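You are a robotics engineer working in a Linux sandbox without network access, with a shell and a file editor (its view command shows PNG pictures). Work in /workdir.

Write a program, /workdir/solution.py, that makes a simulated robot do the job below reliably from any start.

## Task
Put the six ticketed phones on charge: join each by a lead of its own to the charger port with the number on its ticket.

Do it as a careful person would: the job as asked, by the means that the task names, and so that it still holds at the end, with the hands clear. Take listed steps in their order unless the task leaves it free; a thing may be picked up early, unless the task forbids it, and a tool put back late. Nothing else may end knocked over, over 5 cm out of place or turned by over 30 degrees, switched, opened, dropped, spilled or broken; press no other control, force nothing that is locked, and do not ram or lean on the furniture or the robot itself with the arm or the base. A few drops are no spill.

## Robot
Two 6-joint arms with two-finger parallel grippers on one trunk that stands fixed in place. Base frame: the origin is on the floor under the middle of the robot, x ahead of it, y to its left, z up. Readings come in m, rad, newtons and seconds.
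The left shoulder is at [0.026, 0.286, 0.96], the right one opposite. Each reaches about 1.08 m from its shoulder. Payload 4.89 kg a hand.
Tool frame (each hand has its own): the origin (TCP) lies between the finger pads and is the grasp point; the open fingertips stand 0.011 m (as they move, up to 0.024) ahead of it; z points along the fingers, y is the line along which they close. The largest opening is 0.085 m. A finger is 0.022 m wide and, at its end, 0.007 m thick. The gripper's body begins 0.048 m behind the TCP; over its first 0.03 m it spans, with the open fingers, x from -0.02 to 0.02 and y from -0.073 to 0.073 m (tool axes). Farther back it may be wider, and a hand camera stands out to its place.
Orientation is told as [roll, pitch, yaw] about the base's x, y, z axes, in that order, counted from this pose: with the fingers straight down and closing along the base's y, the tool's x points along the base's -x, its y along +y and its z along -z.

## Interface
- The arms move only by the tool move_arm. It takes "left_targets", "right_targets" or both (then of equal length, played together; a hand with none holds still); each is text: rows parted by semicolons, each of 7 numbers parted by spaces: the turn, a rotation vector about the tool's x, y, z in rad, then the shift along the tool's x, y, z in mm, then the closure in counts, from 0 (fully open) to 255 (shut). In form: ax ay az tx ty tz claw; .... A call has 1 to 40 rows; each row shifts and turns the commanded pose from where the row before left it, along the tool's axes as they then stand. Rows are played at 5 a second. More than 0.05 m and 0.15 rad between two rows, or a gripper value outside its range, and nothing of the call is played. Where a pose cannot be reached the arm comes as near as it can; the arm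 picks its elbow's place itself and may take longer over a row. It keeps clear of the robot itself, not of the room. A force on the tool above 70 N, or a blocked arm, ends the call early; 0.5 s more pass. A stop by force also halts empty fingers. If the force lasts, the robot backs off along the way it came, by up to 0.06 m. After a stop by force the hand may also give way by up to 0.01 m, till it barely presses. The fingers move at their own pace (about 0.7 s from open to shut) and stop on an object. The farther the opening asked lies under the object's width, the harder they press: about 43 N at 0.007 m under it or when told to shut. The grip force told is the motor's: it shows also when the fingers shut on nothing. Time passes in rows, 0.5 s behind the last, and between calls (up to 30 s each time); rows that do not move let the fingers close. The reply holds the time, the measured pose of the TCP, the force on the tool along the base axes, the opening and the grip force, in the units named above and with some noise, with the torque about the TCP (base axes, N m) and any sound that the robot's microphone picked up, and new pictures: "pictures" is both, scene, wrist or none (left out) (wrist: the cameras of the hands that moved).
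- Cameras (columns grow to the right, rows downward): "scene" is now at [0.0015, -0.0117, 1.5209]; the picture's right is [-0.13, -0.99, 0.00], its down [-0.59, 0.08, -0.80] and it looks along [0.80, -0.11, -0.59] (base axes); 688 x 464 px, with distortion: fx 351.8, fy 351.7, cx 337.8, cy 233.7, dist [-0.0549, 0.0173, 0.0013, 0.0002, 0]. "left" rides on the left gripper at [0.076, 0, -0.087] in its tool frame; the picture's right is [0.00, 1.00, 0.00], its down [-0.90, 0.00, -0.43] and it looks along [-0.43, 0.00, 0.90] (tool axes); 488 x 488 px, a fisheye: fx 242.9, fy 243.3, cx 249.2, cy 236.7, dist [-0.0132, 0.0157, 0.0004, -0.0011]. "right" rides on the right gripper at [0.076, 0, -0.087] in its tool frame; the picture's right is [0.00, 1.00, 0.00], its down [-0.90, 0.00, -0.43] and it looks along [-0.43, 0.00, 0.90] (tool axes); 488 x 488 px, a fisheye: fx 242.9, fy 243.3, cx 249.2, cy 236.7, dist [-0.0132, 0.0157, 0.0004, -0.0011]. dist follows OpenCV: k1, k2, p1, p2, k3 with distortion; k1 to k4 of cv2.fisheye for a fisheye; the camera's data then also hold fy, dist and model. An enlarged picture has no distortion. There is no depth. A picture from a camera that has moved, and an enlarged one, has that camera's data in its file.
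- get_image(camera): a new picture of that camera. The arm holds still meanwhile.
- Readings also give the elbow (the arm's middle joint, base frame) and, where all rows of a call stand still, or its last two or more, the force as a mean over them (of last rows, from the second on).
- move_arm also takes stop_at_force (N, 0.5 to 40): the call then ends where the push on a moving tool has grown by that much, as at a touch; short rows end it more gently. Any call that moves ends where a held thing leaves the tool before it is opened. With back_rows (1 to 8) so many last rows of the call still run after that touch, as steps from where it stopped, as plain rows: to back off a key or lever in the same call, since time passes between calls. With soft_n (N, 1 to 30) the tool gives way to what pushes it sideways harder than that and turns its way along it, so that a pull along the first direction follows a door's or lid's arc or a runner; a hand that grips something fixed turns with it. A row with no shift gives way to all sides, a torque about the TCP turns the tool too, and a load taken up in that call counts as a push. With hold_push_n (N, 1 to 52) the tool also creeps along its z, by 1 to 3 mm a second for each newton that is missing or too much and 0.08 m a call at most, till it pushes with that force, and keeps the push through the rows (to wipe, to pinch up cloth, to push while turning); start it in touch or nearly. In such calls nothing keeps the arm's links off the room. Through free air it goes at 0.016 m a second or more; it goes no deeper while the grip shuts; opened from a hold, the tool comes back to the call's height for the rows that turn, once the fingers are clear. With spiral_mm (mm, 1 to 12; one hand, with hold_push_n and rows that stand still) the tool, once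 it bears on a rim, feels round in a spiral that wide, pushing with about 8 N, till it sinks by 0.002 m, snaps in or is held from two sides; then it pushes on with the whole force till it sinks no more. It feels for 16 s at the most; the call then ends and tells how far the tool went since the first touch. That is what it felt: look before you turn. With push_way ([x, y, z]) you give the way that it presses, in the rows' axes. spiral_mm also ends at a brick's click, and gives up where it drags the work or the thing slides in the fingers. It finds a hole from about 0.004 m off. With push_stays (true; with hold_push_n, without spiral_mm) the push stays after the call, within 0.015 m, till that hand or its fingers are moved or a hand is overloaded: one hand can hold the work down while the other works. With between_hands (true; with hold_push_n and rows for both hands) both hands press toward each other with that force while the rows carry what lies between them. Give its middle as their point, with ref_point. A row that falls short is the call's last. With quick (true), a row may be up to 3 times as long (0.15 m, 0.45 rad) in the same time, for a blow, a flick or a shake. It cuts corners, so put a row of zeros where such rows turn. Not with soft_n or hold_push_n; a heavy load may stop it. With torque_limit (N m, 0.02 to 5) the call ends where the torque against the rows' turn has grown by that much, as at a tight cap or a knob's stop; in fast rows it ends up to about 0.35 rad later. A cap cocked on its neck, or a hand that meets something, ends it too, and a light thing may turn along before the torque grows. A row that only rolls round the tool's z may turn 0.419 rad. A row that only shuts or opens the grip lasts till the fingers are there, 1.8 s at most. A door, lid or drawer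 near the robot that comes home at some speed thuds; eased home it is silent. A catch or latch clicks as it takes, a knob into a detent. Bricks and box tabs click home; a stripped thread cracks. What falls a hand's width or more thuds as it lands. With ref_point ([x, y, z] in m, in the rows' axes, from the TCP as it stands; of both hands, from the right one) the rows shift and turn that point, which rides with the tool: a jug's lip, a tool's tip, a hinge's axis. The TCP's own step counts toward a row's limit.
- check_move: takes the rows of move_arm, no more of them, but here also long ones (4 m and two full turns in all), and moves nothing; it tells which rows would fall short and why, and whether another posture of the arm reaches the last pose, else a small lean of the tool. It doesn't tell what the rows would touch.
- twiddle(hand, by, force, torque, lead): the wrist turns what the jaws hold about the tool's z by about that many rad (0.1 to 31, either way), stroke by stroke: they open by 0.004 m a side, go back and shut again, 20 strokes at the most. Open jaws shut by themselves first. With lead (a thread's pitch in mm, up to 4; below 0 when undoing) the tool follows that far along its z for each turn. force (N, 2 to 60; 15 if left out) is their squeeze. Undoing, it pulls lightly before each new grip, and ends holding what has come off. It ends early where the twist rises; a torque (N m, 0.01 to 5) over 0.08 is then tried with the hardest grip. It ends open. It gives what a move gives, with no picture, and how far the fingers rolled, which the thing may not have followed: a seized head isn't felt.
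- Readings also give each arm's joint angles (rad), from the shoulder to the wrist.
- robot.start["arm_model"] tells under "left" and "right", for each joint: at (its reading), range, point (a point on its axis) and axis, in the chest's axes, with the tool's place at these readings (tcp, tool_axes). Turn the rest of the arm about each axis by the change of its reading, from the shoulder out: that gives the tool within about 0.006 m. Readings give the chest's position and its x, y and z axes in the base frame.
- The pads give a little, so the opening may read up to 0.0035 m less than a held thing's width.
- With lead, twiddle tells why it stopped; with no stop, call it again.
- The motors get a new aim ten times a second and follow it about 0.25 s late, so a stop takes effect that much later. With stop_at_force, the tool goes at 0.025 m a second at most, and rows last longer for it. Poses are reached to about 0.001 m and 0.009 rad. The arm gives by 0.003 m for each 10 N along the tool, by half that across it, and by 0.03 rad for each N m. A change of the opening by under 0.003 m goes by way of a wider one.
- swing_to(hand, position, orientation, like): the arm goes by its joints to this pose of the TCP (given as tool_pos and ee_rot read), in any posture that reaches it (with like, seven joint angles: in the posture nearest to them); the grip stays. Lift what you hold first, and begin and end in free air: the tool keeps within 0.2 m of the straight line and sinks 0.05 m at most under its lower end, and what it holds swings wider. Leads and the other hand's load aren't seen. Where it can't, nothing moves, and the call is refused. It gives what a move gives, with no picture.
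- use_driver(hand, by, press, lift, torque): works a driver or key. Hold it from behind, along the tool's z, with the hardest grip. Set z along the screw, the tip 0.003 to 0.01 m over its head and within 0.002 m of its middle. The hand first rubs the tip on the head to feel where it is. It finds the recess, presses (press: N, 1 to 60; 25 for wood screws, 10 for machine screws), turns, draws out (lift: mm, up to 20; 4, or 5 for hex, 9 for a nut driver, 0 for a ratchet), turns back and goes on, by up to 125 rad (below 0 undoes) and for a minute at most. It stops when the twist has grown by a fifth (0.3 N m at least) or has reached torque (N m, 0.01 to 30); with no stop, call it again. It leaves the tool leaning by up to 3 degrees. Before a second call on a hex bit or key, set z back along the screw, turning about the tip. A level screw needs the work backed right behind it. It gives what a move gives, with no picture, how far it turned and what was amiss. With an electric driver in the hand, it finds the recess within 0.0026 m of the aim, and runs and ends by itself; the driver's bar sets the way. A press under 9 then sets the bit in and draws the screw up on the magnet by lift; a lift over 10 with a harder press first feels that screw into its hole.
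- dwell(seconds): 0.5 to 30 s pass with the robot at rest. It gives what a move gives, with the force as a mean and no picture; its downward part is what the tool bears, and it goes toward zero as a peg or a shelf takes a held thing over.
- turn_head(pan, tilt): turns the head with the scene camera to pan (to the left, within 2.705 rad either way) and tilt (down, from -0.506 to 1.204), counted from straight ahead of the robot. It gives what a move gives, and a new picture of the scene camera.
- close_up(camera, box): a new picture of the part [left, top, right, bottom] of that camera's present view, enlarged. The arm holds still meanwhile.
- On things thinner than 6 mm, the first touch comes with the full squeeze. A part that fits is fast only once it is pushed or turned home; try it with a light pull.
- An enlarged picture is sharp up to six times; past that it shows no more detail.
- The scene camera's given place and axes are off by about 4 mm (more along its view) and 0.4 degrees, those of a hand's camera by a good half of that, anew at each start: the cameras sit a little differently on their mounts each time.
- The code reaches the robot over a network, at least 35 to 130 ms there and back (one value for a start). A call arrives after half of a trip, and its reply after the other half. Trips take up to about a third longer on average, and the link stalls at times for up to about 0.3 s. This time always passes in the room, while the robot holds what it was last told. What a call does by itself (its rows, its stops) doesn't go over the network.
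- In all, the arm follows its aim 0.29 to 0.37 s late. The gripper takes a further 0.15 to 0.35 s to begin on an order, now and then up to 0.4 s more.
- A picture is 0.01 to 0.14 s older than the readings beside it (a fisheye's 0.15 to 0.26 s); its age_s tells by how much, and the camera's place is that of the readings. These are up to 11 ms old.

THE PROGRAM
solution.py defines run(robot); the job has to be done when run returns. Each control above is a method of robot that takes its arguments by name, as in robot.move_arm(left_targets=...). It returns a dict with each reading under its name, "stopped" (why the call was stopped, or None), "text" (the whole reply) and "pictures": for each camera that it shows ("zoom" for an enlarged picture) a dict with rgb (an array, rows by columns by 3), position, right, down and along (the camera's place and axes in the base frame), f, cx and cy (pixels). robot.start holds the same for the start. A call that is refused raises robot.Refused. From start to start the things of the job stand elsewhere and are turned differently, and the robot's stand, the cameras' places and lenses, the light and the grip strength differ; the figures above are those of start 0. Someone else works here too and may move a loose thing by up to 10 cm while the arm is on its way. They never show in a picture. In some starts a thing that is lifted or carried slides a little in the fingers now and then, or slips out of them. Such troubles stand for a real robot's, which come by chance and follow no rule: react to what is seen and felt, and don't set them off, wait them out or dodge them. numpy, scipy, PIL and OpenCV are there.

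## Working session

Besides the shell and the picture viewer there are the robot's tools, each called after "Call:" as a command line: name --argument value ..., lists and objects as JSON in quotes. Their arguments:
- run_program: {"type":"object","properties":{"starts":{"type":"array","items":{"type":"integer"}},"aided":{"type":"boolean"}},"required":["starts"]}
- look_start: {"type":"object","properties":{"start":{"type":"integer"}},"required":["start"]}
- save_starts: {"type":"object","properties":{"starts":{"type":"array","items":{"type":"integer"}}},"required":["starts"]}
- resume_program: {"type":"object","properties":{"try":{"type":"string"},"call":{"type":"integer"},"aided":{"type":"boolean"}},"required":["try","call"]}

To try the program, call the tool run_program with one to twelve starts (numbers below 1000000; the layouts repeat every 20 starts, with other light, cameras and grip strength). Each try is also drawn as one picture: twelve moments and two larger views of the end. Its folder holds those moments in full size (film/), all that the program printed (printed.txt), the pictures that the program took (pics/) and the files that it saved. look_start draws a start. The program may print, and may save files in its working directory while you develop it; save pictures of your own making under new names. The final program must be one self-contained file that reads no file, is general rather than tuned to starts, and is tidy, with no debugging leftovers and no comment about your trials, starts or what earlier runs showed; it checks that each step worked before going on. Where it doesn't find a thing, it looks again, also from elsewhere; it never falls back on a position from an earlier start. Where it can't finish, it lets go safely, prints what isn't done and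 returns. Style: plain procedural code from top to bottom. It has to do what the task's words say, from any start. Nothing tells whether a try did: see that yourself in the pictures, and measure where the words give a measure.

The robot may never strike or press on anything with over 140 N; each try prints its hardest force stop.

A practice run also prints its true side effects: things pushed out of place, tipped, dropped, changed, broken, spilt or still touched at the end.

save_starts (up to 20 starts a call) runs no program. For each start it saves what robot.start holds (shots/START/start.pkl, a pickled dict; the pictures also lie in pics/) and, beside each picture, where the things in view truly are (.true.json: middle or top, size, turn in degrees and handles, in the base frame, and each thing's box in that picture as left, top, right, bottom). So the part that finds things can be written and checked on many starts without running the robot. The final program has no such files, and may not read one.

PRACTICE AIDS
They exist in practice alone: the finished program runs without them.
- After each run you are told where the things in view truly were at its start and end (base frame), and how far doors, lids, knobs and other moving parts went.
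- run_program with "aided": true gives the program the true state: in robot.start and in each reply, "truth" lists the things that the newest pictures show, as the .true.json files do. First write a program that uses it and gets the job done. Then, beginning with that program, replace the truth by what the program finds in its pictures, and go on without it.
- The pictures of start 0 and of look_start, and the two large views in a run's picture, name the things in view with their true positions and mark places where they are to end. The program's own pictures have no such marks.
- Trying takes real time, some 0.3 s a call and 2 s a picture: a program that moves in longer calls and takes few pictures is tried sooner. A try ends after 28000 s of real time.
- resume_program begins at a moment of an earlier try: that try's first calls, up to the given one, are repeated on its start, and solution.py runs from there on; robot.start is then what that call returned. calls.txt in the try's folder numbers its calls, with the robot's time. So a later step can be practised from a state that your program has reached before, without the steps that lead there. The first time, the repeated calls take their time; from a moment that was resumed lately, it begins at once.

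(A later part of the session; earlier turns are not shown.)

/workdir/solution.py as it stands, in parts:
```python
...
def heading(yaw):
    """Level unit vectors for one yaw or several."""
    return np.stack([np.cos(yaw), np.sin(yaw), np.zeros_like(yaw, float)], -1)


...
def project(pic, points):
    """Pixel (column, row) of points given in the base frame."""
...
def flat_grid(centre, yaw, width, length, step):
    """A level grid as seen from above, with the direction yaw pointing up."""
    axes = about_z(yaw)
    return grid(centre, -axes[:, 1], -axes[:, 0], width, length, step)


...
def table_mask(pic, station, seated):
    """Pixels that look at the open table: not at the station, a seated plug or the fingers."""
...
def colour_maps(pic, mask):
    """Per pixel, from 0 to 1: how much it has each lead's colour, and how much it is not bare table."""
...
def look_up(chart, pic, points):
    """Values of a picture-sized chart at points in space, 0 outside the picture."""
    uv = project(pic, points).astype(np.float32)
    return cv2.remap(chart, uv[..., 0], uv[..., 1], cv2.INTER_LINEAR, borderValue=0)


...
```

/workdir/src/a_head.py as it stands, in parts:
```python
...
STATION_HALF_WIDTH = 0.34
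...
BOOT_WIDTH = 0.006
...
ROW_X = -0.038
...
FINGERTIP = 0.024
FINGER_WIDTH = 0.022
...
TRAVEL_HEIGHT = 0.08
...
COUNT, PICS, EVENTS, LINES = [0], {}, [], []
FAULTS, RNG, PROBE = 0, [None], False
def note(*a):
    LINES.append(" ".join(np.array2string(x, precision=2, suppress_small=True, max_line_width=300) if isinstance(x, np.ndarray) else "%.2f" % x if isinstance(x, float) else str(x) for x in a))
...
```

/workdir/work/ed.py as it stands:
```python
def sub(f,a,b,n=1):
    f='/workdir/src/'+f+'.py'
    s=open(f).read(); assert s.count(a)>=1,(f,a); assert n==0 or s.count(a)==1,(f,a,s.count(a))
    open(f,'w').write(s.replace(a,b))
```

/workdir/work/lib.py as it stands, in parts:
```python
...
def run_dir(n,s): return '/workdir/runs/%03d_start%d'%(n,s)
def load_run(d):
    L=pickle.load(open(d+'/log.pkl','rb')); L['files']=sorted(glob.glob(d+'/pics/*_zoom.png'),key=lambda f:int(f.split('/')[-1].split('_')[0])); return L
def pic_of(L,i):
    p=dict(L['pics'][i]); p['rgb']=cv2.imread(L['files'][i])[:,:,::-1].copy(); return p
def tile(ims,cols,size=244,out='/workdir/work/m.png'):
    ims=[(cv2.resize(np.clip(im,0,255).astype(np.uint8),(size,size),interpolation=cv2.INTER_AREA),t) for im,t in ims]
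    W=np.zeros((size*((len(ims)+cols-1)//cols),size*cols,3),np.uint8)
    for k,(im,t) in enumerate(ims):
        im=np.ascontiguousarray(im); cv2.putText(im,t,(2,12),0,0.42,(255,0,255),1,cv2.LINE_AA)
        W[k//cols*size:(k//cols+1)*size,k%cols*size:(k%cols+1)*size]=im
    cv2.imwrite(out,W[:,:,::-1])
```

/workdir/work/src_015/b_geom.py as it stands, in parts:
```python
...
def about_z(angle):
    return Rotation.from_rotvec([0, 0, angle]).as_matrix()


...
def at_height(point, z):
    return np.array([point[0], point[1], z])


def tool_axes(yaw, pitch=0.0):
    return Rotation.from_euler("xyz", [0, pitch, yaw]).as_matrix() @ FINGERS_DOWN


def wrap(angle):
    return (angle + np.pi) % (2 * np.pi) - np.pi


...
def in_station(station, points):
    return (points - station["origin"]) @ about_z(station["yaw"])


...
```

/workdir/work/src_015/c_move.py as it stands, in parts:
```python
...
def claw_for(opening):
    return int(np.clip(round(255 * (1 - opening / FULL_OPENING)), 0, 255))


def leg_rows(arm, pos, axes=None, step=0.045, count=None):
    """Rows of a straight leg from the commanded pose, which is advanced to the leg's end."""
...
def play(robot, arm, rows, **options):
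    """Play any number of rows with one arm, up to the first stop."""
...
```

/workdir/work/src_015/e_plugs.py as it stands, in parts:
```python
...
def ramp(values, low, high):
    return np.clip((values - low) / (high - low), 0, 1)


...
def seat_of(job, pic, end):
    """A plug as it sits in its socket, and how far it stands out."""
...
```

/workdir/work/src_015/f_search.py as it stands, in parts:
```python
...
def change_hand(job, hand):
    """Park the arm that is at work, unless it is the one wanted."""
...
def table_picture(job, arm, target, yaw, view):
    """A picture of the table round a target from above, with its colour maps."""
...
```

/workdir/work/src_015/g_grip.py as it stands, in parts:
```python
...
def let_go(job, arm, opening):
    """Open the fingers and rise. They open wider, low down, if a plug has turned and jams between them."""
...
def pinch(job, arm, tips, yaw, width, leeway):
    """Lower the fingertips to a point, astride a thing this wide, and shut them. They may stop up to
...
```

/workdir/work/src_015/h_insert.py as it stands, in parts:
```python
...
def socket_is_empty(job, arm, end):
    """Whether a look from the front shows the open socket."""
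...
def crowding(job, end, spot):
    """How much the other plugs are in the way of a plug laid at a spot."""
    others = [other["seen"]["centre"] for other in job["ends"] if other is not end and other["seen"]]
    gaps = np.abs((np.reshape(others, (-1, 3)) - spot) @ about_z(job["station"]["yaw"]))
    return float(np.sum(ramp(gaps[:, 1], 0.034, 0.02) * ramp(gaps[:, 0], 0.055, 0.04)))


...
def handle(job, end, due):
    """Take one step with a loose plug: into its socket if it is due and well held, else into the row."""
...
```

```bash
cd /workdir && cat src/h_insert* src/z_run*; cat work/build.sh work/ed.py
```

```text
# ================================================================ plugging in
def pops_heard(job):
    return sum(arm["pops"] for arm in job["arms"].values())


#DBG{
def gap_to_home(job, arm, end, hold):
    pos, axes = measured_pose(arm["reply"], arm["hand"])
    note("gap", 1000 * (about_z(job["station"]["yaw"]).T @ (end["socket"] - pos - axes @ hold["middle"]) - [BODY_LENGTH / 2, 0, 0]))
#DBG}


def push(job, arm):
    """Push forward with a limited force until the tool goes no farther; true if something snapped in."""
    snapped = False
    for rows in (9, 4, 4, 4):
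        before = measured_pose(arm["reply"], arm["hand"])[0]
        reply = play(job["robot"], arm, still_rows(arm, rows), hold_push_n=PUSH_FORCE, push_way=[-1, 0, 0])
        snapped |= "snap" in reply["text"]
        moved = np.linalg.norm(measured_pose(reply, arm["hand"])[0] - before)
        if reply["stopped"] or not holds(arm) or moved < 0.0008:
            break
    return snapped


def ease_off(job, arm, kind, retreat=0.0):
    """Take the push off a seated plug and leave it, clear of its body, which would lift a phone with it."""
    force, ahead = np.array(arm["reply"][arm["hand"] + "_force"]), heading(job["station"]["yaw"])
    play(job["robot"], arm, leg_rows(arm, arm["pos"] + 0.7 * ARM_GIVE * (force @ ahead) * ahead))
    opening = PLUGS[kind]["width"] + 0.004
    if retreat:
        arm["claw"] = claw_for(opening)
        play(job["robot"], arm, still_rows(arm))
        play(job["robot"], arm, leg_rows(arm, arm["pos"] - retreat * ahead))
    let_go(job, arm, opening)


def insert(job, arm, end, hold):
    """Carry the held plug to its socket and push it home; true once it has snapped in."""
    robot, shape, yaw = job["robot"], PLUGS[end["kind"]], job["station"]["yaw"]
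    axes, ahead = tool_axes(yaw), heading(yaw)
    tip = hold["middle"] - [BODY_LENGTH / 2 + shape["metal_length"], 0, 0]
    if not carry(job, arm, end["socket"] - 0.008 * ahead - axes @ tip, axes):
        return False
#DBG{
    pos, ax = measured_pose(arm["reply"], arm["hand"])
    event("inhand", hand_picture(robot, arm, outline(pos + ax @ hold["middle"], yaw, 0.04, 0.05))["index"], end["colour"], end["kind"], hold)
#DBG}
    end["offers"] += 1
    for side, up in AIMS[(end["offers"] - 1) % 2]:
        aim = end["socket"] + about_z(yaw) @ [-0.0065, side, up + shape["aim_over"]]
        play(robot, arm, leg_rows(arm, aim - axes @ tip, axes, step=0.006), stop_at_force=4)
        trim(robot, arm, aim, [0.002, 0.0006, 0.0007], tip)
        pos, turned = measured_pose(arm["reply"], arm["hand"])
        if not holds(arm) or np.linalg.norm(aim - pos - turned @ tip) > 0.004:
            return False
        gap_to_home(job, arm, end, hold)  #DBG
        snapped = push(job, arm)
        gap_to_home(job, arm, end, hold)  #DBG
        if snapped and holds(arm):
            return True
        back = arm["pos"] + ahead * (ahead @ (aim - axes @ tip - arm["pos"]))
        play(robot, arm, leg_rows(arm, back, step=0.005))
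    return False


def press_home(job, arm, end, plug):
    """Take a plug that is in its socket by the boot, set it square and push it. Gives what pinch gives."""
    yaw = job["station"]["yaw"]
    boot = plug["centre"] - (BODY_LENGTH + FINGER_WIDTH + 0.005) / 2 * heading(plug["yaw"]) - [0, 0, 0.006]
    held = pinch(job, arm, boot, plug["yaw"], BOOT_WIDTH, 0.004)
    if held:
        left = heading(yaw + np.pi / 2)
        square = arm["pos"] + left * (left @ (end["socket"] - arm["pos"]))
        play(job["robot"], arm, leg_rows(arm, square, tool_axes(yaw), step=0.002), stop_at_force=8)
        push(job, arm)
        ease_off(job, arm, end["kind"], 0.005)
    return held


def socket_is_empty(job, arm, end):
    """Whether a look from the front shows the open socket."""
    yaw, kind = job["station"]["yaw"], end["kind"]
    pic = front_picture(job["robot"], arm, end["socket"], yaw, 0.1)
    event("front", pic["index"], end["colour"], end["kind"])  #DBG
    note("EMPTY", pic["index"], end["colour"], end["kind"], find_socket(pic, end["socket"], job["station"]["yaw"], end["kind"], 0.002)[1])  #DBG
    return find_socket(pic, end["socket"], yaw, kind, 0.002)[1] > PLUGS[kind]["empty_contrast"]


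def check_seat(job, end):
    """Look at a plug in its socket, and press it home if it stands out more than at the first look.
    It counts as loose again if nothing like it is there, or if a doubt is borne out by the open socket
    showing or by the fingers finding no boot."""
    arm, yaw = change_hand(job, end["hand"]), job["station"]["yaw"]
    end["pops"] = pops_heard(job)
    for presses in range(3):
        plug, out = seat_of(job, table_picture(job, arm, end["socket"] - 0.024 * heading(yaw), yaw, "seat"), end)
        if end["first_look"] is None:
            end["first_look"] = np.clip(out, -0.002, 0.001)
        end["out"] = out - end["first_look"]
        note("SEAT", COUNT[0] - 1, end["colour"], end["kind"], plug["score"], 1000 * out, 1000 * end["out"], float(np.degrees(wrap(plug["yaw"] - yaw))))  #DBG
        end["seen"] = dict(end["seen"], centre=plug["centre"], yaw=plug["yaw"])
        if PROBE: socket_is_empty(job, arm, end)  #DBG
        doubtful = plug["score"] < 0.6 or end["out"] > 0.004
        if plug["score"] < 0.3 or doubtful and socket_is_empty(job, arm, end):
            break
        home = end["out"] < 0.001 * (1 + presses) and (presses > 0 or not doubtful)
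        if home or presses == 2:
            return
        if press_home(job, arm, end, plug) is False and doubtful:
            break
    end["seated"] = False
    end["seen"]["centre"] = at_height(end["socket"] - 0.03 * heading(yaw), job["station"]["origin"][2])


def check_seats(job):
    seated = [end for end in job["ends"] if end["seated"]]
    for end in sorted(seated, key=lambda end: (end["hand"] != job["hand"], end["socket"][1])):
        check_seat(job, end)


# ================================================================ keeping the loose plugs in order
def crowding(job, end, spot):
    """How much the other plugs are in the way of a plug laid at a spot."""
    others = [other["seen"]["centre"] for other in job["ends"] if other is not end and other["seen"]]
    gaps = np.abs((np.reshape(others, (-1, 3)) - spot) @ about_z(job["station"]["yaw"]))
    return float(np.sum(ramp(gaps[:, 1], 0.034, 0.02) * ramp(gaps[:, 0], 0.055, 0.04)))


def row_spot(job, end):
    """A plug's place in the row, or the nearest one that has room."""
    left = heading(job["station"]["yaw"] + np.pi / 2)
    spots = [end["row"] + shift * left for shift in np.arange(-14, 15) * 0.004]
    return min(spots, key=lambda spot: crowding(job, end, spot) + 8 * np.linalg.norm(spot - end["row"]))


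def in_row(job, end):
    """Whether a plug lies at its place in the row; less is asked of one whose cable keeps pulling it off."""
    plug = end["seen"]
    return (plug is not None and np.linalg.norm((plug["centre"] - end["row"])[:2]) < 0.014 + 0.012 * end["laid"]
            and abs(wrap(plug["yaw"] - job["station"]["yaw"])) < 0.6 + 0.2 * end["laid"])


def ready(job, end):
    return in_row(job, end) and end["seen"]["grip"]["true"] and not end["seen"]["grip"]["covered"]


def trouble(job, end, waiting):
    """How awkward it is to put this plug into the row now: by its grip, the room there, and the waiting
    plugs on which its cable would come to lie. Plugs that lie far back and near the hand go first."""
    plug = end["seen"]
    if plug is None:
        return 200 + 30 * end["moves"]
    start = end["row"][:2]
    line = (plug["centre"] - 0.08 * heading(plug["yaw"]))[:2] - start
    harm = 0
    for other in waiting:
        if other is not end and other["seen"]:
            offset = other["seen"]["centre"][:2] - start
            nearest = np.clip(offset @ line / (line @ line), 0, 1) * line
            harm += ramp(np.linalg.norm(offset - nearest), 0.035, 0.015)
    way = np.linalg.norm((job["arms"][job["hand"]]["pos"] - plug["centre"])[:2])
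    return (min(plug["grip"]["cost"], 90) + 80 * crowding(job, end, end["row"]) + 25 * harm + 30 * end["moves"]
            + 60 * in_station(job["station"], plug["centre"])[0] + 40 * way)


def review(job, places):
    """Look at the table round some places after a change there."""
    station = job["station"]
    x, y, _ = in_station(station, np.mean(places, 0))
    place = in_base(station, min(x, -0.09), y, 0)
    note_plugs(job, table_picture(job, job["arms"][job["hand"]], place, station["yaw"], "wide"), LEADS)


def handle(job, end, due):
    """Take one step with a loose plug: into its socket if it is due and well held, else into the row."""
    expected = end["seen"]["grip"]["cost"] if end["seen"] else np.inf
    arm = locate(job, end, end["socket"] if due else end["row"])
    if arm is None:
        end["moves"] += 2
        draw_out(job, end)
        return
    origin = end["seen"]["centre"]
    end["moves"] += 0.25
    if not due and ready(job, end):
        return
    if end["seen"]["grip"]["cost"] > expected + 15 and not end["reviewed"]:
        end["reviewed"] = True
        review(job, [origin])
        return
    end.update(moves=end["moves"] + 0.75, reviewed=False)
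    if in_row(job, end) and not ready(job, end):
        end["row"] = roomy_spot(job, job["picture"], end)
        note("NEWSPOT", end["colour"], end["kind"], 1000 * in_station(job["station"], end["row"]))  #DBG
    hold = take_up(job, arm, end)
    if hold and due and hold["true"] and insert(job, arm, end, hold):
        ease_off(job, arm, end["kind"])
        end.update(seated=True, hand=arm["hand"], first_look=None)
        check_seat(job, end)
        return
    if hold:
        lay_down(job, arm, end, hold, row_spot(job, end))
        end["laid"] += 1
    review(job, [origin, end["seen"]["centre"], end["seen"]["centre"]])


# ================================================================ the job
def measure_station(job, station):
    """Measure the station with both hand cameras and find the phones' sockets; true if that worked."""
    robot, arms = job["robot"], job["arms"]
    job["station"], sightings, station["sockets"] = station, [], []
    for hand, phone_y in zip(HANDS, (PHONE_Y[:3], PHONE_Y[3:])):
        change_hand(job, hand)
        if not any(calibrate(robot, arms, station, hand, sightings) for _ in range(2)):
            return False
        station["sockets"] += find_phone_sockets(robot, arms[hand], station, phone_y)
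    return True


def set_up(job):
    """Park the arms, and look for the station from one view after another until it is measured."""
    robot, arms = job["robot"], job["arms"]
    play_both(robot, arms, {hand: leg_rows(arms[hand], PARK[hand], tool_axes(0)) for hand in HANDS})
    for pan, tilt in HEAD_VIEWS:
        station = find_station(robot, pan, tilt)
        if station and measure_station(job, station):
            return True
        change_hand(job, None)
    return False


def assign_leads(job):
    """Give the leads to the phones in the order in which they lie, and sort the plugs so that the inner
    leads come first: then no plug has to be fetched from under a lead that is already in."""
    station = job["station"]
    across = {colour: np.mean([in_station(station, end["seen"]["centre"])[1] for end in job["ends"]
                               if end["colour"] == colour and end["seen"]] or [0]) for colour in LEADS}
    colours = sorted(LEADS, key=lambda colour: -across[colour])
    for end in job["ends"]:
        phone = colours.index(end["colour"])
        y, end["ticket"] = PHONE_Y[phone], station["tickets"][phone]
        end["turn"] = (abs(y), -y, end["kind"] == "large")
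        if end["kind"] == "small":
            end["socket"] = station["sockets"][phone]
        else:
            port = station["port_numbers"].index(end["ticket"])
            end["socket"] = in_base(station, 0, PORT_Y[port], PLUGS["large"]["socket_z"])
            y -= np.copysign(0.04, y)
        end["row"] = in_base(station, ROW_X, y, 0)
    job["ends"].sort(key=lambda end: end["turn"])


def charge_phones(job):
    """Lay the plugs in a row in front of the phones, where no cable can come to lie on them, and seat them
    in turn. The seats are checked again whenever a plug is heard to come out, and at the end."""
    survey(job)
    assign_leads(job)
    checked = False
    while True:
        loose = [end for end in job["ends"] if not end["seated"] and end["moves"] < MOST_MOVES]
        waiting = [end for end in loose if end["moves"] < 6 and not ready(job, end)]
#DBG{
        if FAULTS and not loose and not job.get("pulled"):
            job["pulled"] = True
            end = job["ends"][int(RNG[0].integers(12))]
            if end["seated"]:
                arm, yaw = change_hand(job, end["hand"]), job["station"]["yaw"]
                pic = table_picture(job, arm, end["socket"] - 0.024 * heading(yaw), yaw, "seat")
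                note("SLIP pull", end["colour"], end["kind"])
                if pinch(job, arm, end["socket"] - 0.0375 * heading(yaw) - [0, 0, 0.006], yaw, BOOT_WIDTH, 0.004):
                    play(job["robot"], arm, leg_rows(arm, arm["pos"] - 0.02 * heading(yaw), step=0.003))
                    let_go(job, arm, 0.013)
#DBG}
        popped = any(end["seated"] and end["pops"] < pops_heard(job) for end in job["ends"])
        if not checked and (popped or not loose):
            check_seats(job)
            checked = True
        elif not loose:
            return
        elif any(end is not loose[0] for end in waiting):
            note("PICK", [(e["colour"], e["kind"][0], round(trouble(job, e, waiting))) for e in waiting])  #DBG
            handle(job, min(waiting, key=lambda end: trouble(job, end, waiting)), False)
            checked = False
        else:
            handle(job, loose[0], True)
            checked = False


def withdraw(job):
    """Put down whatever is still held and park the arm."""
    if job["hand"]:
        arm = job["arms"][job["hand"]]
        note_reply(arm, job["robot"].dwell(seconds=0.5))
        if holds(arm):
            put_down(job, arm, job["station"]["origin"][2] + FINGERTIP + 0.001)
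    change_hand(job, None)


def run(robot):
    """Do the job, leave the hands clear, and tell what is not done."""
    ends = [dict(colour=colour, kind=kind, seen=None, seated=False, tried=[], drawn=[], moves=0, laid=0, offers=0,
                 uncovering=False, reviewed=False) for colour in LEADS for kind in PLUGS]
    arms = {hand: new_arm(robot.start, hand) for hand in HANDS}
    job = dict(robot=robot, arms=arms, hand=None, station=None, picture=None, ends=ends)
    RNG[0] = np.random.default_rng(int(robot.start["pictures"]["scene"]["rgb"].sum()))  #DBG
    try:
        if set_up(job):
            charge_phones(job)
        else:
            print("The charger and the phones could not be found and measured.")
    except robot.Refused as refusal:
        print("A call was refused:", refusal)
#DBG{
    except Exception:
        import traceback
        traceback.print_exc()
    dump(job)
#DBG}
    withdraw(job)
    for end in ends:
        if not end["seated"] or end["out"] > 0.002:
            print("Not done: the %s plug of the %s lead is not home in its socket." % (end["kind"], end["colour"]))
#!/bin/bash
# usage: build.sh [last part] ; FINAL=1 strips #DBG lines
cd /workdir
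cat src/[a-y]_*.py ${1:-src/z_run.py} > solution.py
if [ -n "$FINAL" ]; then python3 - <<'PY'
import re
s=open('/workdir/solution.py').read()
s=re.sub(r'(?s)#DBG\{.*?#DBG\}\n','',s)
s=''.join(l for l in s.splitlines(True) if not l.rstrip().endswith('#DBG'))
s=re.sub(r'\n{4,}','\n\n\n',s)
open('/workdir/solution.py','w').write(s)
PY
fi
python3 -m pyflakes solution.py 2>/dev/null || python3 -c "import ast;ast.parse(open('/workdir/solution.py').read())"
def sub(f,a,b,n=1):
    f='/workdir/src/'+f+'.py'
    s=open(f).read(); assert s.count(a)>=1,(f,a); assert n==0 or s.count(a)==1,(f,a,s.count(a))
    open(f,'w').write(s.replace(a,b))
```

```bash
cd /workdir && cat work/lib.py && grep -n "^SEAT\|^NEWSPOT\|^EMPTY" runs/015_start152/log.txt | head -40; grep -n "^SEAT\|^EMPTY" runs/011_start52/log.txt | tail -12
```

```text
import sys,pickle,glob,re; sys.path[:0]=['/workdir/work','/workdir']
import numpy as np, cv2
np.set_printoptions(suppress=True,linewidth=200,precision=2)
def run_dir(n,s): return '/workdir/runs/%03d_start%d'%(n,s)
def load_run(d):
    L=pickle.load(open(d+'/log.pkl','rb')); L['files']=sorted(glob.glob(d+'/pics/*_zoom.png'),key=lambda f:int(f.split('/')[-1].split('_')[0])); return L
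def pic_of(L,i):
    p=dict(L['pics'][i]); p['rgb']=cv2.imread(L['files'][i])[:,:,::-1].copy(); return p
def tile(ims,cols,size=244,out='/workdir/work/m.png'):
    ims=[(cv2.resize(np.clip(im,0,255).astype(np.uint8),(size,size),interpolation=cv2.INTER_AREA),t) for im,t in ims]
    W=np.zeros((size*((len(ims)+cols-1)//cols),size*cols,3),np.uint8)
    for k,(im,t) in enumerate(ims):
        im=np.ascontiguousarray(im); cv2.putText(im,t,(2,12),0,0.42,(255,0,255),1,cv2.LINE_AA)
        W[k//cols*size:(k//cols+1)*size,k%cols*size:(k%cols+1)*size]=im
    cv2.imwrite(out,W[:,:,::-1])
236:NEWSPOT grey large [ -76.  -143.5    0. ]
270:SEAT 51 black small 0.83 -1.67 0.00 1.53
289:SEAT 54 black large 0.93 -1.50 0.00 -0.76
312:SEAT 57 blue small 0.93 -0.82 0.00 0.00
331:SEAT 60 blue large 0.96 0.33 0.00 0.00
353:SEAT 63 red small 0.88 -0.35 0.00 0.76
372:SEAT 66 red large 0.99 -0.33 0.00 0.76
395:SEAT 70 grey small 0.91 -0.27 0.00 0.00
398:NEWSPOT grey large [ -92.  -157.5    0. ]
414:NEWSPOT grey large [ -70.  -179.5    0. ]
447:SEAT 79 grey large 0.88 0.26 0.00 1.53
468:SEAT 82 white small 0.82 -0.00 0.00 0.00
488:SEAT 85 white large 0.97 0.74 0.00 -1.53
510:SEAT 88 green small 0.98 -0.17 0.00 -0.76
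537:SEAT 91 green large 0.99 -0.33 0.00 0.76
539:SEAT 92 green small 0.98 -0.17 0.00 -1.53
541:SEAT 93 grey small 0.90 -0.11 0.16 -2.29
543:SEAT 94 blue small 0.07 -6.62 -5.80 5.35
545:SEAT 95 blue large 0.95 0.50 0.17 0.76
547:SEAT 96 green large 0.99 -0.17 0.15 0.76
549:SEAT 97 grey large 0.74 0.08 -0.18 -0.76
552:SEAT 98 red large 0.99 0.00 0.33 -0.76
554:SEAT 99 white large 0.99 0.52 -0.23 -0.76
556:SEAT 100 black large 0.90 -1.61 -0.11 0.00
558:SEAT 101 black small 0.83 -1.58 0.09 0.76
560:SEAT 102 red small 0.88 -0.97 -0.62 -3.06
562:SEAT 103 white small 0.79 -0.98 -0.98 4.58
574:NEWSPOT blue small [ -60.  -103.3    0. ]
746:SEAT 124 green small 0.97 0.00 0.17 0.00
748:SEAT 125 grey small 0.95 -0.11 0.16 -1.53
750:SEAT 126 blue large 0.95 0.33 -0.00 0.00
752:SEAT 127 green large 0.99 -0.14 0.19 0.76
754:SEAT 128 grey large 0.74 0.32 0.07 0.00
757:SEAT 129 red large 0.99 -0.50 -0.18 -0.76
759:SEAT 130 white large 0.99 0.50 -0.24 -0.76
761:SEAT 131 black large 0.92 -1.50 -0.00 -0.76
763:SEAT 132 black small 0.87 -1.65 0.02 5.35
765:SEAT 133 red small 0.86 -0.51 -0.16 4.58
767:SEAT 134 white small 0.81 -1.19 -1.19 0.00
1081:SEAT 159 green small 0.97 0.00 0.18 -0.76
1144:SEAT 147 green small 0.91 -0.73 0.21 -4.58
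1146:SEAT 148 blue small 0.90 0.50 0.35 -0.76
1148:SEAT 149 blue large 0.96 -0.31 0.17 0.76
1150:SEAT 150 green large 0.99 -0.28 0.22 1.53
1152:SEAT 151 grey large 0.76 0.05 0.06 0.76
1155:SEAT 152 red large 0.99 0.50 0.50 0.00
1157:SEAT 153 white large 0.97 1.18 0.49 -0.76
1159:SEAT 154 black large 0.93 -0.29 0.80 -1.53
1172:SEAT 155 black large 0.92 -0.44 0.65 -0.76
1174:SEAT 156 black small 0.89 -1.17 -0.05 1.53
1176:SEAT 157 red small 0.98 -0.18 0.15 0.00
1178:SEAT 158 white small 0.95 0.32 -0.00 0.76
```

```bash
cd /workdir/work && cat > t19.py <<'EOF'
from lib import *
import solution as S
def seatpics(run,start):
    d=run_dir(run,start); L=load_run(d); job=L['job']
    out=[]
    for l in open(d+'/log.txt'):
        if l.startswith('SEAT') and l.split()[3]=='small':
            _,i,c,k,*r=l.split(); out.append((int(i),c))
    return L,job,out
def profile(L,job,i,c):
    p=pic_of(L,i); st=job['station']; end=[e for e in job['ends'] if e['colour']==c and e['kind']=='small'][0]
    p['mask']=S.table_mask(p,st,[]); p['maps']=S.colour_maps(p,p['mask'])
    pts=S.flat_grid(end['socket']+[0,0,.0045]-0.036*S.heading(st['yaw']),st['yaw'],0.056,0.064,0.002)
    v=S.look_up(p['maps']['any'],p,pts)
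    return p,pts,v
if __name__=='__main__':
    ims=[]
    for run,start,idx in ((15,152,[(94,'blue'),(93,'grey'),(57,'blue')]),(11,52,None)):
        L,job,sp=seatpics(run,start)
        if idx is None: idx=[x for x in sp if x[1]=='grey'][:3]
        for i,c in idx:
            p,pts,v=profile(L,job,i,c)
            print(run,start,i,c,np.round(np.r_[v[:,:7].mean(1)]*9).astype(int),np.round(v[:,-7:].mean(1)*9).astype(int))
            im=p['rgb'].copy()
            for u in S.project(p,pts[::4][:,[0,6,-7,-1]].reshape(-1,3)): cv2.circle(im,(int(u[0]),int(u[1])),2,(255,0,255),-1)
            ims+=[(im,'%d %d %s'%(start,i,c))]
    tile(ims,3,400)
EOF
python3 t19.py
```

```text
15 152 94 blue [0 0 0 0 0 6 6 6 9 9 9 9 9 9 9 9 9 9 9 9 0 0 0 0 0 0 0 0 0 0 0 0 0] [0 0 0 0 0 6 6 6 9 9 9 9 9 9 9 9 9 9 9 9 0 0 0 0 0 0 0 0 0 0 0 0 0]
15 152 93 grey [0 0 0 0 0 1 0 0 0 0 0 0 0 0 0 0 0 0 0 0 0 0 0 0 0 0 0 0 0 0 0 0 0] [0 0 0 0 0 1 0 0 0 0 0 0 0 0 0 0 0 0 0 0 0 0 0 0 0 0 0 0 0 0 0 0 0]
15 152 57 blue [0 0 0 0 0 0 0 0 0 0 0 0 0 0 0 0 0 0 0 0 1 1 1 2 3 3 4 4 4 4 3 3 3] [0 0 0 0 0 0 0 0 0 0 0 0 0 0 0 0 0 0 0 0 0 0 0 0 0 0 0 0 0 0 0 0 0]
11 52 76 grey [0 0 0 0 0 0 0 0 0 0 0 0 0 0 0 0 0 0 1 1 3 4 5 5 4 4 4 4 3 3 2 3 3] [0 0 0 0 0 0 0 0 0 0 0 0 0 0 0 0 0 0 0 0 0 1 1 1 1 0 0 0 0 0 0 0 0]
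11 52 97 grey [0 0 0 0 0 0 0 0 0 0 0 0 0 0 0 0 0 0 0 0 0 0 0 0 0 0 0 0 0 0 0 0 0] [0 0 0 0 0 0 0 0 0 0 0 0 0 0 0 0 0 0 0 0 0 0 0 0 0 0 0 0 0 0 0 0 0]
11 52 98 grey [0 0 0 0 0 0 0 0 0 0 0 0 0 0 0 0 0 0 0 0 0 0 0 0 0 0 0 0 0 0 0 0 0] [0 0 0 0 0 0 0 0 0 0 0 0 0 0 0 0 0 0 0 0 0 0 0 0 0 0 0 0 0 0 0 0 0]
```

View /workdir/work/m.png

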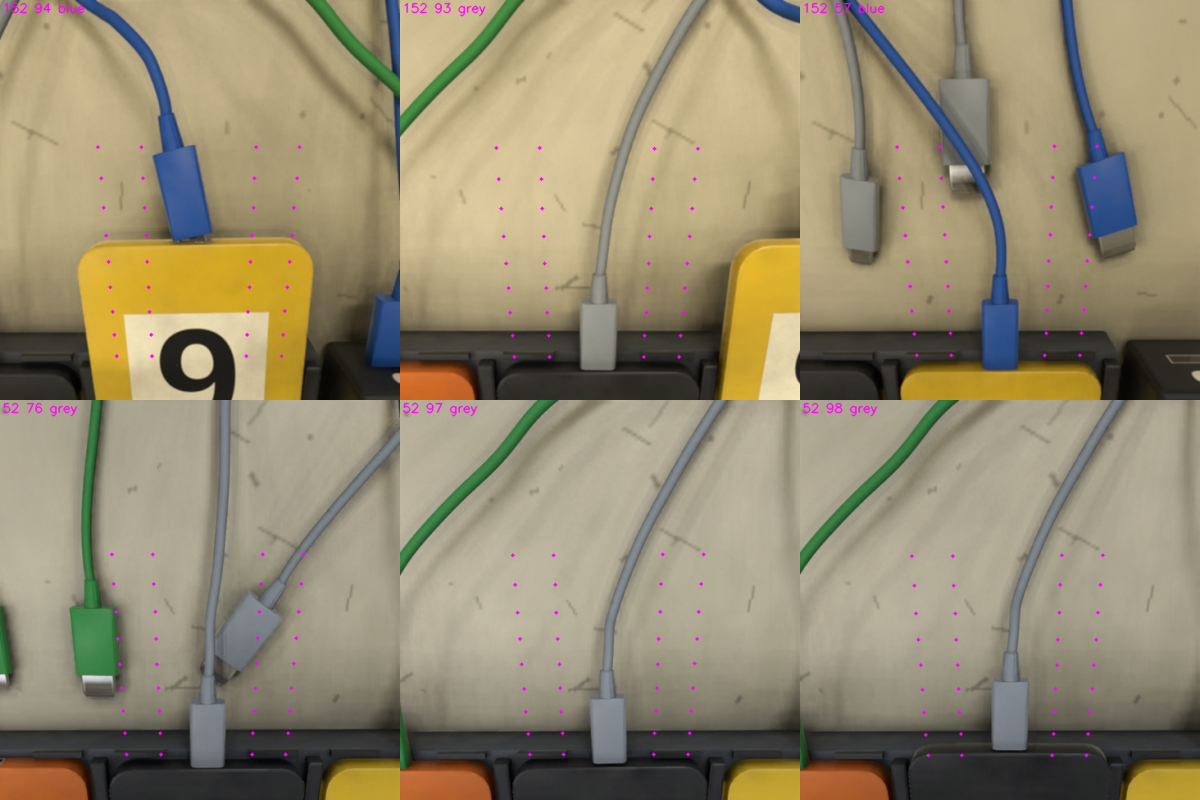

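```bash
cd /workdir && python3 - <<'EOF'
import glob,re,numpy as np
np.set_printoptions(suppress=True,precision=2,linewidth=200)
R=[]
for f in glob.glob('runs/01[0-5]_*/log.txt'):
    for l in open(f):
        if l.startswith('socket'):
            R.append([float(x) for x in re.findall(r'-?\d+\.?\d*',l)])
R=np.array(R); print(R.shape); print(np.percentile(R,[0,1,5,50,95,99,100],axis=0))
E=[]
for f in glob.glob('runs/012_*/log.txt'):
    for l in open(f):
        if l.startswith('EMPTY') and 'small' in l: E.append(float(l.split()[-1]))
print(np.sort(E)[-25:])
EOF
```

```text
(402, 4)
[[-2.4  -1.4   0.    0.18]
 [-1.64 -1.2   0.    0.23]
 [-1.4  -1.    0.    0.29]
 [-0.27 -0.01  0.    0.51]
 [ 1.01  1.04  0.    0.72]
 [ 1.44  1.26  0.    0.76]
 [ 1.66  1.64  0.    0.83]]
[0.13 0.13 0.14 0.14 0.16 0.17 0.17 0.19 0.22 0.22 0.23 0.24 0.26 0.28 0.3  0.32 0.33 0.33 0.33 0.36 0.36 0.4  0.41 0.6  0.61]
```

```bash
cd /workdir/work && python3 - <<'EOF'
from ed import sub
# A: lanes
sub('e_plugs','''def roomy_spot(job, pic, end):''','''def in_lane(job, end, points):
    """Whether points lie behind a plug's socket, where its cable will hang once it is in."""
    x, y, _ = np.moveaxis((points - end["socket"]) @ about_z(job["station"]["yaw"]), -1, 0)
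    return (np.abs(y) < 0.025) & (x > -0.11)


def overhung(job, end, points):
    """Whether points lie in the lane of a plug that is in, or that goes in before this one."""
    return np.any([in_lane(job, other, points) & (other["seated"] or other["turn"] < end["turn"])
                   for other in job["ends"]], 0)


def roomy_spot(job, pic, end):''')
sub('e_plugs','''    cost += 1000 * ((x > ROW_X + 0.001) | (x < -0.13) | (np.abs(y) > STATION_HALF_WIDTH))
''','''    cost += 1000 * ((x > ROW_X + 0.001) | (x < -0.13) | (np.abs(y) > STATION_HALF_WIDTH))
    cost += 150 * overhung(job, end, points)
''')
sub('h_insert','''    return min(spots, key=lambda spot: crowding(job, end, spot) + 8 * np.linalg.norm(spot - end["row"]))
''','''    return min(spots, key=lambda spot: crowding(job, end, spot) + 0.3 * overhung(job, end, spot)
               + 8 * np.linalg.norm(spot - end["row"]))
''')
sub('h_insert','''def trouble(job, end, waiting):''','''def next_due(job, loose):
    """The first loose plug whose cable would not hang over another loose plug."""
    def blocked(end):
        return any(other is not end and other["seen"] and in_lane(job, end, other["seen"]["centre"])
                   for other in loose)

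    return min(loose, key=blocked)


def twists(job, end, other):
    """Whether a plug on its way to the row passes another that has to pass it again, twisting their cables."""
    places = np.array([end["seen"]["centre"], end["row"], other["seen"]["centre"], other["row"]])
    now, then, other_now, other_then = in_station(job["station"], places)[:, 1]
    return (now > other_now) == (then > other_then) != (then > other_now)


def trouble(job, end, waiting):''')
sub('h_insert','''    """How awkward it is to put this plug into the row now: by its grip, the room there, and the waiting
    plugs on which its cable would come to lie. Plugs that lie far back and near the hand go first."""''','''    """How awkward it is to put this plug into the row now: by its grip, the room there, and the waiting
    plugs that its cable would cover or wind round. Plugs that lie far back and near the hand go first."""''')
sub('h_insert','''            harm += ramp(np.linalg.norm(offset - nearest), 0.035, 0.015)
''','''            harm += ramp(np.linalg.norm(offset - nearest), 0.035, 0.015)
            harm += twists(job, end, other) * (2.4 if other["colour"] == end["colour"] else 1)
''')
sub('z_run','''        elif any(end is not loose[0] for end in waiting):''','''        elif any(end is not next_due(job, loose) for end in waiting):''')
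sub('z_run','''            handle(job, loose[0], True)''','''            handle(job, next_due(job, loose), True)''')
# B
sub('g_grip','''    overhung = any(other["seated"] and np.linalg.norm(other["socket"] - plug["centre"]) < 0.05
                   for other in job["ends"])
    if hold and grip["shift"] < -0.015 and (grip["covered"] or overhung):
''','''    beneath = any(other["seated"] and np.linalg.norm(other["socket"] - plug["centre"]) < 0.05
                  for other in job["ends"])
    if hold and (grip["covered"] or beneath and grip["shift"] < -0.015):
''')
EOF
sed -n '/^def take_up/,$p' ../src/g_grip.py; cd ..; sed -n 396,446p runs/015_start152/log.txt | cut -c1-200
```

```text
def take_up(job, arm, end):
    """Grip the plug under the hand, or work it free first. Gives how it is held, or None."""
    plug = end["seen"]
    grip = plug["grip"]
    note("GRIP", end["colour"], end["kind"], arm["hand"], 1000 * in_station(job["station"], plug["centre"])[:2], float(plug["yaw"]), "s%.0f l%.0f t%d c%.0f cov%d" % (1000 * grip["shift"], 1000 * grip["lift"], grip["true"], grip["cost"], grip["covered"]))  #DBG
    end["uncovering"] = grip["covered"] and not end["uncovering"]
    if end["uncovering"] and uncover(job, arm, end):
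        return None
    if grip["cost"] > 85:
        end["tried"] = []
        draw_out(job, end)
        return None
    hold = grasp(job, arm, plug)
    end["tried"] = [] if hold else end["tried"] + [grip]
    beneath = any(other["seated"] and np.linalg.norm(other["socket"] - plug["centre"]) < 0.05
                  for other in job["ends"])
    if hold and (grip["covered"] or beneath and grip["shift"] < -0.015):
        back = arm["pos"] - 0.03 * heading(grip["yaw"]) + [0, 0, 0.005]
        play(job["robot"], arm, leg_rows(arm, back, step=0.006), stop_at_force=3)
    return hold
  mv r 624.50 [-0.18 -0.4  -1.33] [-0.  -5.  -0.2] [0.8, -0.1, -0.4] 23.00 c23.0 g0.0  
  mv r 627.00 [ 0.2  -0.2  -0.13] [2.   1.   0.47] [0.5, 0.1, 0.3] 23.00 c23.0 g0.2  
NEWSPOT grey large [ -92.  -157.5    0. ]
GRIP grey large right [ -54.49 -136.81] -0.21 s-14 l1 t0 c16 cov1
  mv r 630.10 [-0.36 -0.07  0.51] [ 0.   -4.    1.66] [-0.5, -0.5, -1.0] 23.00 c23.0 g0.0  
  mv r 631.60 [ 1.37 -1.51  0.2 ] [ 0.   -2.    2.47] [-0.5, 0.3, -0.4] 23.00 c23.0 g0.1  
  mv r 633.90 [1.07 0.69 0.9 ] [0.   0.25 2.16] [0.2, 0.0, 0.8] 23.00 c23.0 g0.0  
  mv r 635.50 [0.77 0.79 4.5 ] [-0.    0.22 -0.11] [0.1, 0.2, 1.0] 23.00 c23.0 g0.0 stopped in row 4 (right hand): the force on the tool changed by as much as was asked; the  
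pinch [0.77 0.79 4.5 ]
  mv r 636.90 [0.52 0.66 0.19] [2.   0.22 1.89] [-0.5, -0.5, 0.0] 15.90 c0.0 g43.0  
opening 15.90 43.00
  mv r 641.40 [ 0.4  -0.77 -0.6 ] [ 0.   -3.    2.66] [1.7, 1.0, -0.3] 15.90 c0.0 g42.5  
  mv r 643.20 [ 0.4  -0.06 -0.3 ] [ 0.   -2.4   2.13] [0.2, 0.3, 0.2] 15.90 c0.0 g42.9  
  mv r 644.80 [ 0.83 -0.35  0.2 ] [ 0.   -4.    1.77] [0.6, 1.1, 0.8] 15.90 c0.0 g42.9  
  mv r 646.50 [ 0.81 -0.1   0.07] [ 0.   -3.43  1.52] [0.5, 0.5, 0.2] 22.70 c23.0 g0.1  
  mv r 647.70 [-0.19 -0.19 -1.2 ] [ 0.   -3.    1.33] [-1.0, -0.5, -0.1] 22.70 c23.0 g0.1  
  mv r 649.40 [-2.22  0.31  2.01] [ 0.01  3.   -5.34] [-0.2, -0.1, 0.2] 22.70 c23.0 g0.1  
  mv r 653.10 [-0.61  0.41 -0.33] [ 0.  4. -2.] [-0.4, 0.3, 0.1] 22.70 c23.0 g0.1  
NEWSPOT grey large [ -70.  -179.5    0. ]
GRIP grey large right [ -82.39 -150.63] 0.01 s-28 l1 t0 c24 cov1
  mv r 656.10 [-0.27  0.39  0.  ] [-0.    3.    3.33] [0.5, 0.9, -0.4] 12.70 c13.0 g0.0  
  mv r 658.30 [ 0.93 -0.01 -0.2 ] [-0.    2.62  2.92] [0.6, -0.5, -0.6] 12.70 c13.0 g0.5  
  mv r 659.80 [ 1.03  0.29 -0.3 ] [-0.    2.3   2.55] [-0.4, 0.5, 0.8] 12.70 c13.0 g0.0  
pinch [ 1.03  0.29 -0.3 ]
  mv r 661.40 [ 0.9   0.26 -0.26] [-0.    2.01  2.23] [0.2, 0.0, 0.1] 5.70 c0.0 g39.5  
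opening 5.70 39.50
  mv r 663.30 [0.18 0.62 0.17] [-0.    0.76  1.95] [0.3, 1.1, -0.9] 5.70 c0.0 g40.0  
  mv r 666.80 [ 0.33 -0.05 -0.4 ] [ 0.01  3.   -5.34] [0.3, -0.2, -0.3] 5.70 c0.0 g39.7  
  mv r 668.80 [ 0.03  0.45 -0.12] [ 0.01  2.62 -4.67] [-0.1, 0.0, -0.2] 5.70 c0.0 g39.9  
  mv r 670.50 [1.93 0.2  3.18] [ 0.    1.3  -4.09] [0.4, -0.3, 1.0] 5.70 c0.0 g39.9 stopped in row 4 (right hand): the force on the tool changed by as much as was asked; the  
  mv r 671.80 [1.83 0.2  0.3 ] [ 0.    1.3  -4.09] [-0.2, -0.6, 0.8] 12.90 c12.7 g0.0  
  mv r 672.90 [-0.03 -0.95 -0.8 ] [ 0.    0.97 -3.07] [-0.3, -0.1, 0.1] 12.90 c12.7 g0.0  
  mv r 674.60 [ 0.29 -0.1  -1.69] [-2.   -0.    2.66] [0.1, -0.9, 0.3] 12.90 c12.7 g0.1  
  mv r 678.40 [ 0.22  0.24 -0.53] [-0.   -5.   -0.53] [0.2, -0.1, 0.0] 23.00 c23.0 g0.1  
GRIP grey large right [ -68.97 -181.8 ] -0.13 s-5 l3 t1 c0 cov0
  mv r 680.40 [-0.49 -0.14 -0.6 ] [-0.   -4.   -0.53] [0.0, -0.2, -0.1] 23.00 c23.0 g0.1  
  mv r 682.50 [0.01 0.66 0.2 ] [-0.    2.5   0.53] [-0.7, -0.1, -0.4] 23.00 c23.0 g0.0  
  mv r 684.10 [ 0.11  0.66 -0.9 ] [-0.    2.19  0.47] [-0.6, 0.3, 0.2] 23.00 c23.0 g0.0  
pinch [ 0.11  0.66 -0.9 ]
  mv r 685.50 [ 0.1   0.67 -0.79] [-0.    1.91  0.41] [0.0, 0.2, 0.3] 15.80 c0.0 g42.6  
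opening 15.80 42.60
  mv r 694.50 [-2.19 -0.23  0.4 ] [-2.   -0.    4.66] [-0.3, 0.1, -0.1] 15.80 c0.0 g43.0  
  mv r 696.10 [ 0.21  0.46 -0.39] [-2.   -2.    4.66] [-0.4, 0.0, -0.5] 15.80 c0.0 g42.8  
gap [15.25 -0.48 -0.42]
  mv r 698.60 [16.28  0.71 -0.04] [ 0.23 12.25  4.08] [-14.9, -0.8, 4.2] 15.80 c0.0 g43.0  ['heard: snap']
  mv r 700.10 [-4.27  0.62 -0.05] [ 0.22 14.25  4.08] [-19.8, -2.6, 6.1] 15.80 c0.0 g42.4  
gap [-0.71 -0.67 -0.64]
  mv r 701.10 [-1.98  0.53 -0.25] [ 0.25  3.25 -2.92] [-7.4, -0.8, 4.1] 15.80 c0.0 g42.9  
  mv r 703.30 [-1.59  0.4  -0.19] [-1.81  1.44 -2.19] [-0.8, 0.4, 0.6] 19.50 c20.0 g0.2  
  mv r 704.40 [ 0.73  0.42 -0.5 ] [-1.45  1.15 -1.75] [-0.2, 0.8, -0.9] 19.50 c20.0 g0.1  
  mv r 705.70 [ 0.81  1.24 -1.23] [-2.    2.   -2.34] [-0.2, 0.2, 0.1] 19.50 c20.0 g0.0  
```

```bash
cd /workdir/work && python3 - <<'EOF'
from ed import sub
sub('g_grip','''    if hold and (grip["covered"] or beneath and grip["shift"] < -0.015):
''','''    if hold and (grip["covered"] or beneath):
''')
sub('g_grip','''    """Grip the plug under the hand, or work it free first. Gives how it is held, or None."""''','''    """Grip the plug under the hand, or work it free first, and slide it out from under any cable that it
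    would lift. Gives how it is held, or None."""''')
sub('h_insert','''def check_seat(job, end):''','''def look_at_seat(job, arm, end):
    """A plug as it shows in its socket, and whether there is a doubt that it is in."""
    yaw = job["station"]["yaw"]
    plug, out = seat_of(job, table_picture(job, arm, end["socket"] - 0.024 * heading(yaw), yaw, "seat"), end)
    if end["first_look"] is None:
        end["first_look"] = np.clip(out, -0.002, 0.001)
    end["out"] = out - end["first_look"]
    note("SEAT", COUNT[0] - 1, end["colour"], end["kind"], plug["score"], 1000 * out, 1000 * end["out"], float(np.degrees(wrap(plug["yaw"] - yaw))))  #DBG
    end["seen"] = dict(end["seen"], centre=plug["centre"], yaw=plug["yaw"])
    return plug, plug["score"] < 0.6 or end["out"] > 0.004


def push_phone_back(job, arm, end):
    """Push a phone that its lead may have drawn out of the rack back in, with the fingers astride the plug."""
    robot, pic, yaw = job["robot"], job["picture"], job["station"]["yaw"]
    ahead = heading(yaw)
    points = flat_grid(end["socket"] - 0.04 * ahead + [0, 0, 0.0045], yaw, 0.05, 0.08, 0.002)
    filled = np.flatnonzero(look_up(pic["maps"]["any"], pic, points).mean(1) > 0.75)
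    out = max(0.016, 0.002 * filled.max(initial=0))
    note("PHONE", end["colour"], 1000 * out)  #DBG
    home = end["socket"] - FINGER_WIDTH / 2 * ahead + [0, 0, FINGERTIP - 0.002]
    start = home - (out + 0.006) * ahead
    arm["claw"] = claw_for(0.04)
    play(robot, arm, leg_rows(arm, at_height(start, job["station"]["origin"][2] + TRAVEL_HEIGHT), tool_axes(yaw)))
    if not play(robot, arm, leg_rows(arm, start, step=0.006), stop_at_force=3)["stopped"]:
        play(robot, arm, leg_rows(arm, home + 0.003 * ahead, step=0.003), stop_at_force=6)
        play(robot, arm, leg_rows(arm, arm["pos"] - 0.006 * ahead))


def check_seat(job, end):''')
sub('h_insert','''        plug, out = seat_of(job, table_picture(job, arm, end["socket"] - 0.024 * heading(yaw), yaw, "seat"), end)
        if end["first_look"] is None:
            end["first_look"] = np.clip(out, -0.002, 0.001)
        end["out"] = out - end["first_look"]
        note("SEAT", COUNT[0] - 1, end["colour"], end["kind"], plug["score"], 1000 * out, 1000 * end["out"], float(np.degrees(wrap(plug["yaw"] - yaw))))  #DBG
        end["seen"] = dict(end["seen"], centre=plug["centre"], yaw=plug["yaw"])
        if PROBE: socket_is_empty(job, arm, end)  #DBG
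        doubtful = plug["score"] < 0.6 or end["out"] > 0.004
        if plug''','''        plug, doubtful = look_at_seat(job, arm, end)
        if doubtful and end["kind"] == "small" and presses == 0:
            push_phone_back(job, arm, end)
            plug, doubtful = look_at_seat(job, arm, end)
        if plug''')
# fault: pull phones out by their plugs
sub('z_run','''#DBG}
        popped''','''        if PROBE and not loose and not job.get("pulled"):
            job["pulled"] = True
            for end in RNG[0].permutation([e for e in job["ends"] if e["kind"] == "small" and e["seated"]])[:3]:
                arm, yaw = change_hand(job, end["hand"]), job["station"]["yaw"]
                pic = table_picture(job, arm, end["socket"] - 0.024 * heading(yaw), yaw, "seat")
                far, side = RNG[0].uniform(0.006, 0.045), RNG[0].uniform(-0.006, 0.006)
                note("SLIP phone", end["colour"], 1000 * far, 1000 * side)
                if pinch(job, arm, end["socket"] - 0.0375 * heading(yaw) - [0, 0, 0.006], yaw, BOOT_WIDTH, 0.004):
                    rows = leg_rows(arm, arm["pos"] + [0, 0, 0.007], step=0.002)
                    rows += leg_rows(arm, arm["pos"] - far * heading(yaw) + [0, side, 0], step=0.003)
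                    rows += leg_rows(arm, arm["pos"] - [0, 0, 0.005], step=0.003)
                    play(job["robot"], arm, rows)
                    let_go(job, arm, 0.016)
#DBG}
        popped''')
sub('a_head','FAULTS, RNG, PROBE = 0, [None], False','FAULTS, RNG, PROBE = 0, [None], True')
EOF
cd .. && work/build.sh && cp -r src work/src_016; cat work/odd.py; cat work/truth.py | head -30
```

```text
# odd.py RUN [starts]: prints only what is out of the ordinary
import sys,glob,re
run=int(sys.argv[1]); starts=sys.argv[2:] or sorted((d.split('start')[-1] for d in glob.glob('/workdir/runs/%03d_start*'%run)),key=int)
for s in starts:
    L=open('/workdir/runs/%03d_start%s/log.txt'%(run,s)).read().split('\n')
    out=[];t=0;g=0;n=0;snaps=0
    for l in L:
        if l.startswith('  mv'):
            t=float(l.split()[2])
            if 'stopped' in l and ('70 N' in l or 'changed by as much' not in l): out.append('%d STOP%s'%(t,'!' if '70 N' in l else ''))
            h=re.findall(r"heard: ([^']*)",l)
            snaps+= h==['snap']
            if h and h!=['snap']: out.append('%d %s'%(t,h))
        elif l.startswith('GRIP'):
            g+=1
            if not re.search(r't1 c\d cov0',l): out.append('%d %s'%(t,re.sub(r'\s+',' ',re.sub(r'(\d+)\.\d*(?=[^\[]*\])',r'\1',l[5:])).replace(' left','').replace(' right','').replace(' large',' L').replace(' small',' s')))
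            last=l
        elif l.startswith('opening'):
            o=float(l.split()[1])
            if not(11.9<o<13.2 or 15.5<o<16.5): out.append('o%.1f'%o)
        elif l.startswith('SEAT'):
            sc,x,df,tu=map(float,l.split()[4:8])
            if sc<0.7 or df>1.0 or abs(tu)>8: out.append('%d %s'%(t,l))
        elif l.startswith(('search','JAM','UNCOVER','DRAW','NEWSPOT','SLIP','INHAND!','REFUSED')): out.append('%d %s'%(t,re.sub(r'\s+',' ',l)[:60]))
        elif l.startswith('gap'): n+=1
    out=[o for i,o in enumerate(out) if not('search' in o and i and 'search' in out[i-1])]
    print('==',s,'t',int(t),'grips',g,'pushes',n//2,'snaps',snaps); print(' | '.join(out))
import json,glob
def truth(i):
    T={}
    for f in glob.glob(f'/workdir/shots/{i%20}/pics/*.true.json'):
        for t in json.load(open(f))['things']: T[t['name']]=t
    return T
```

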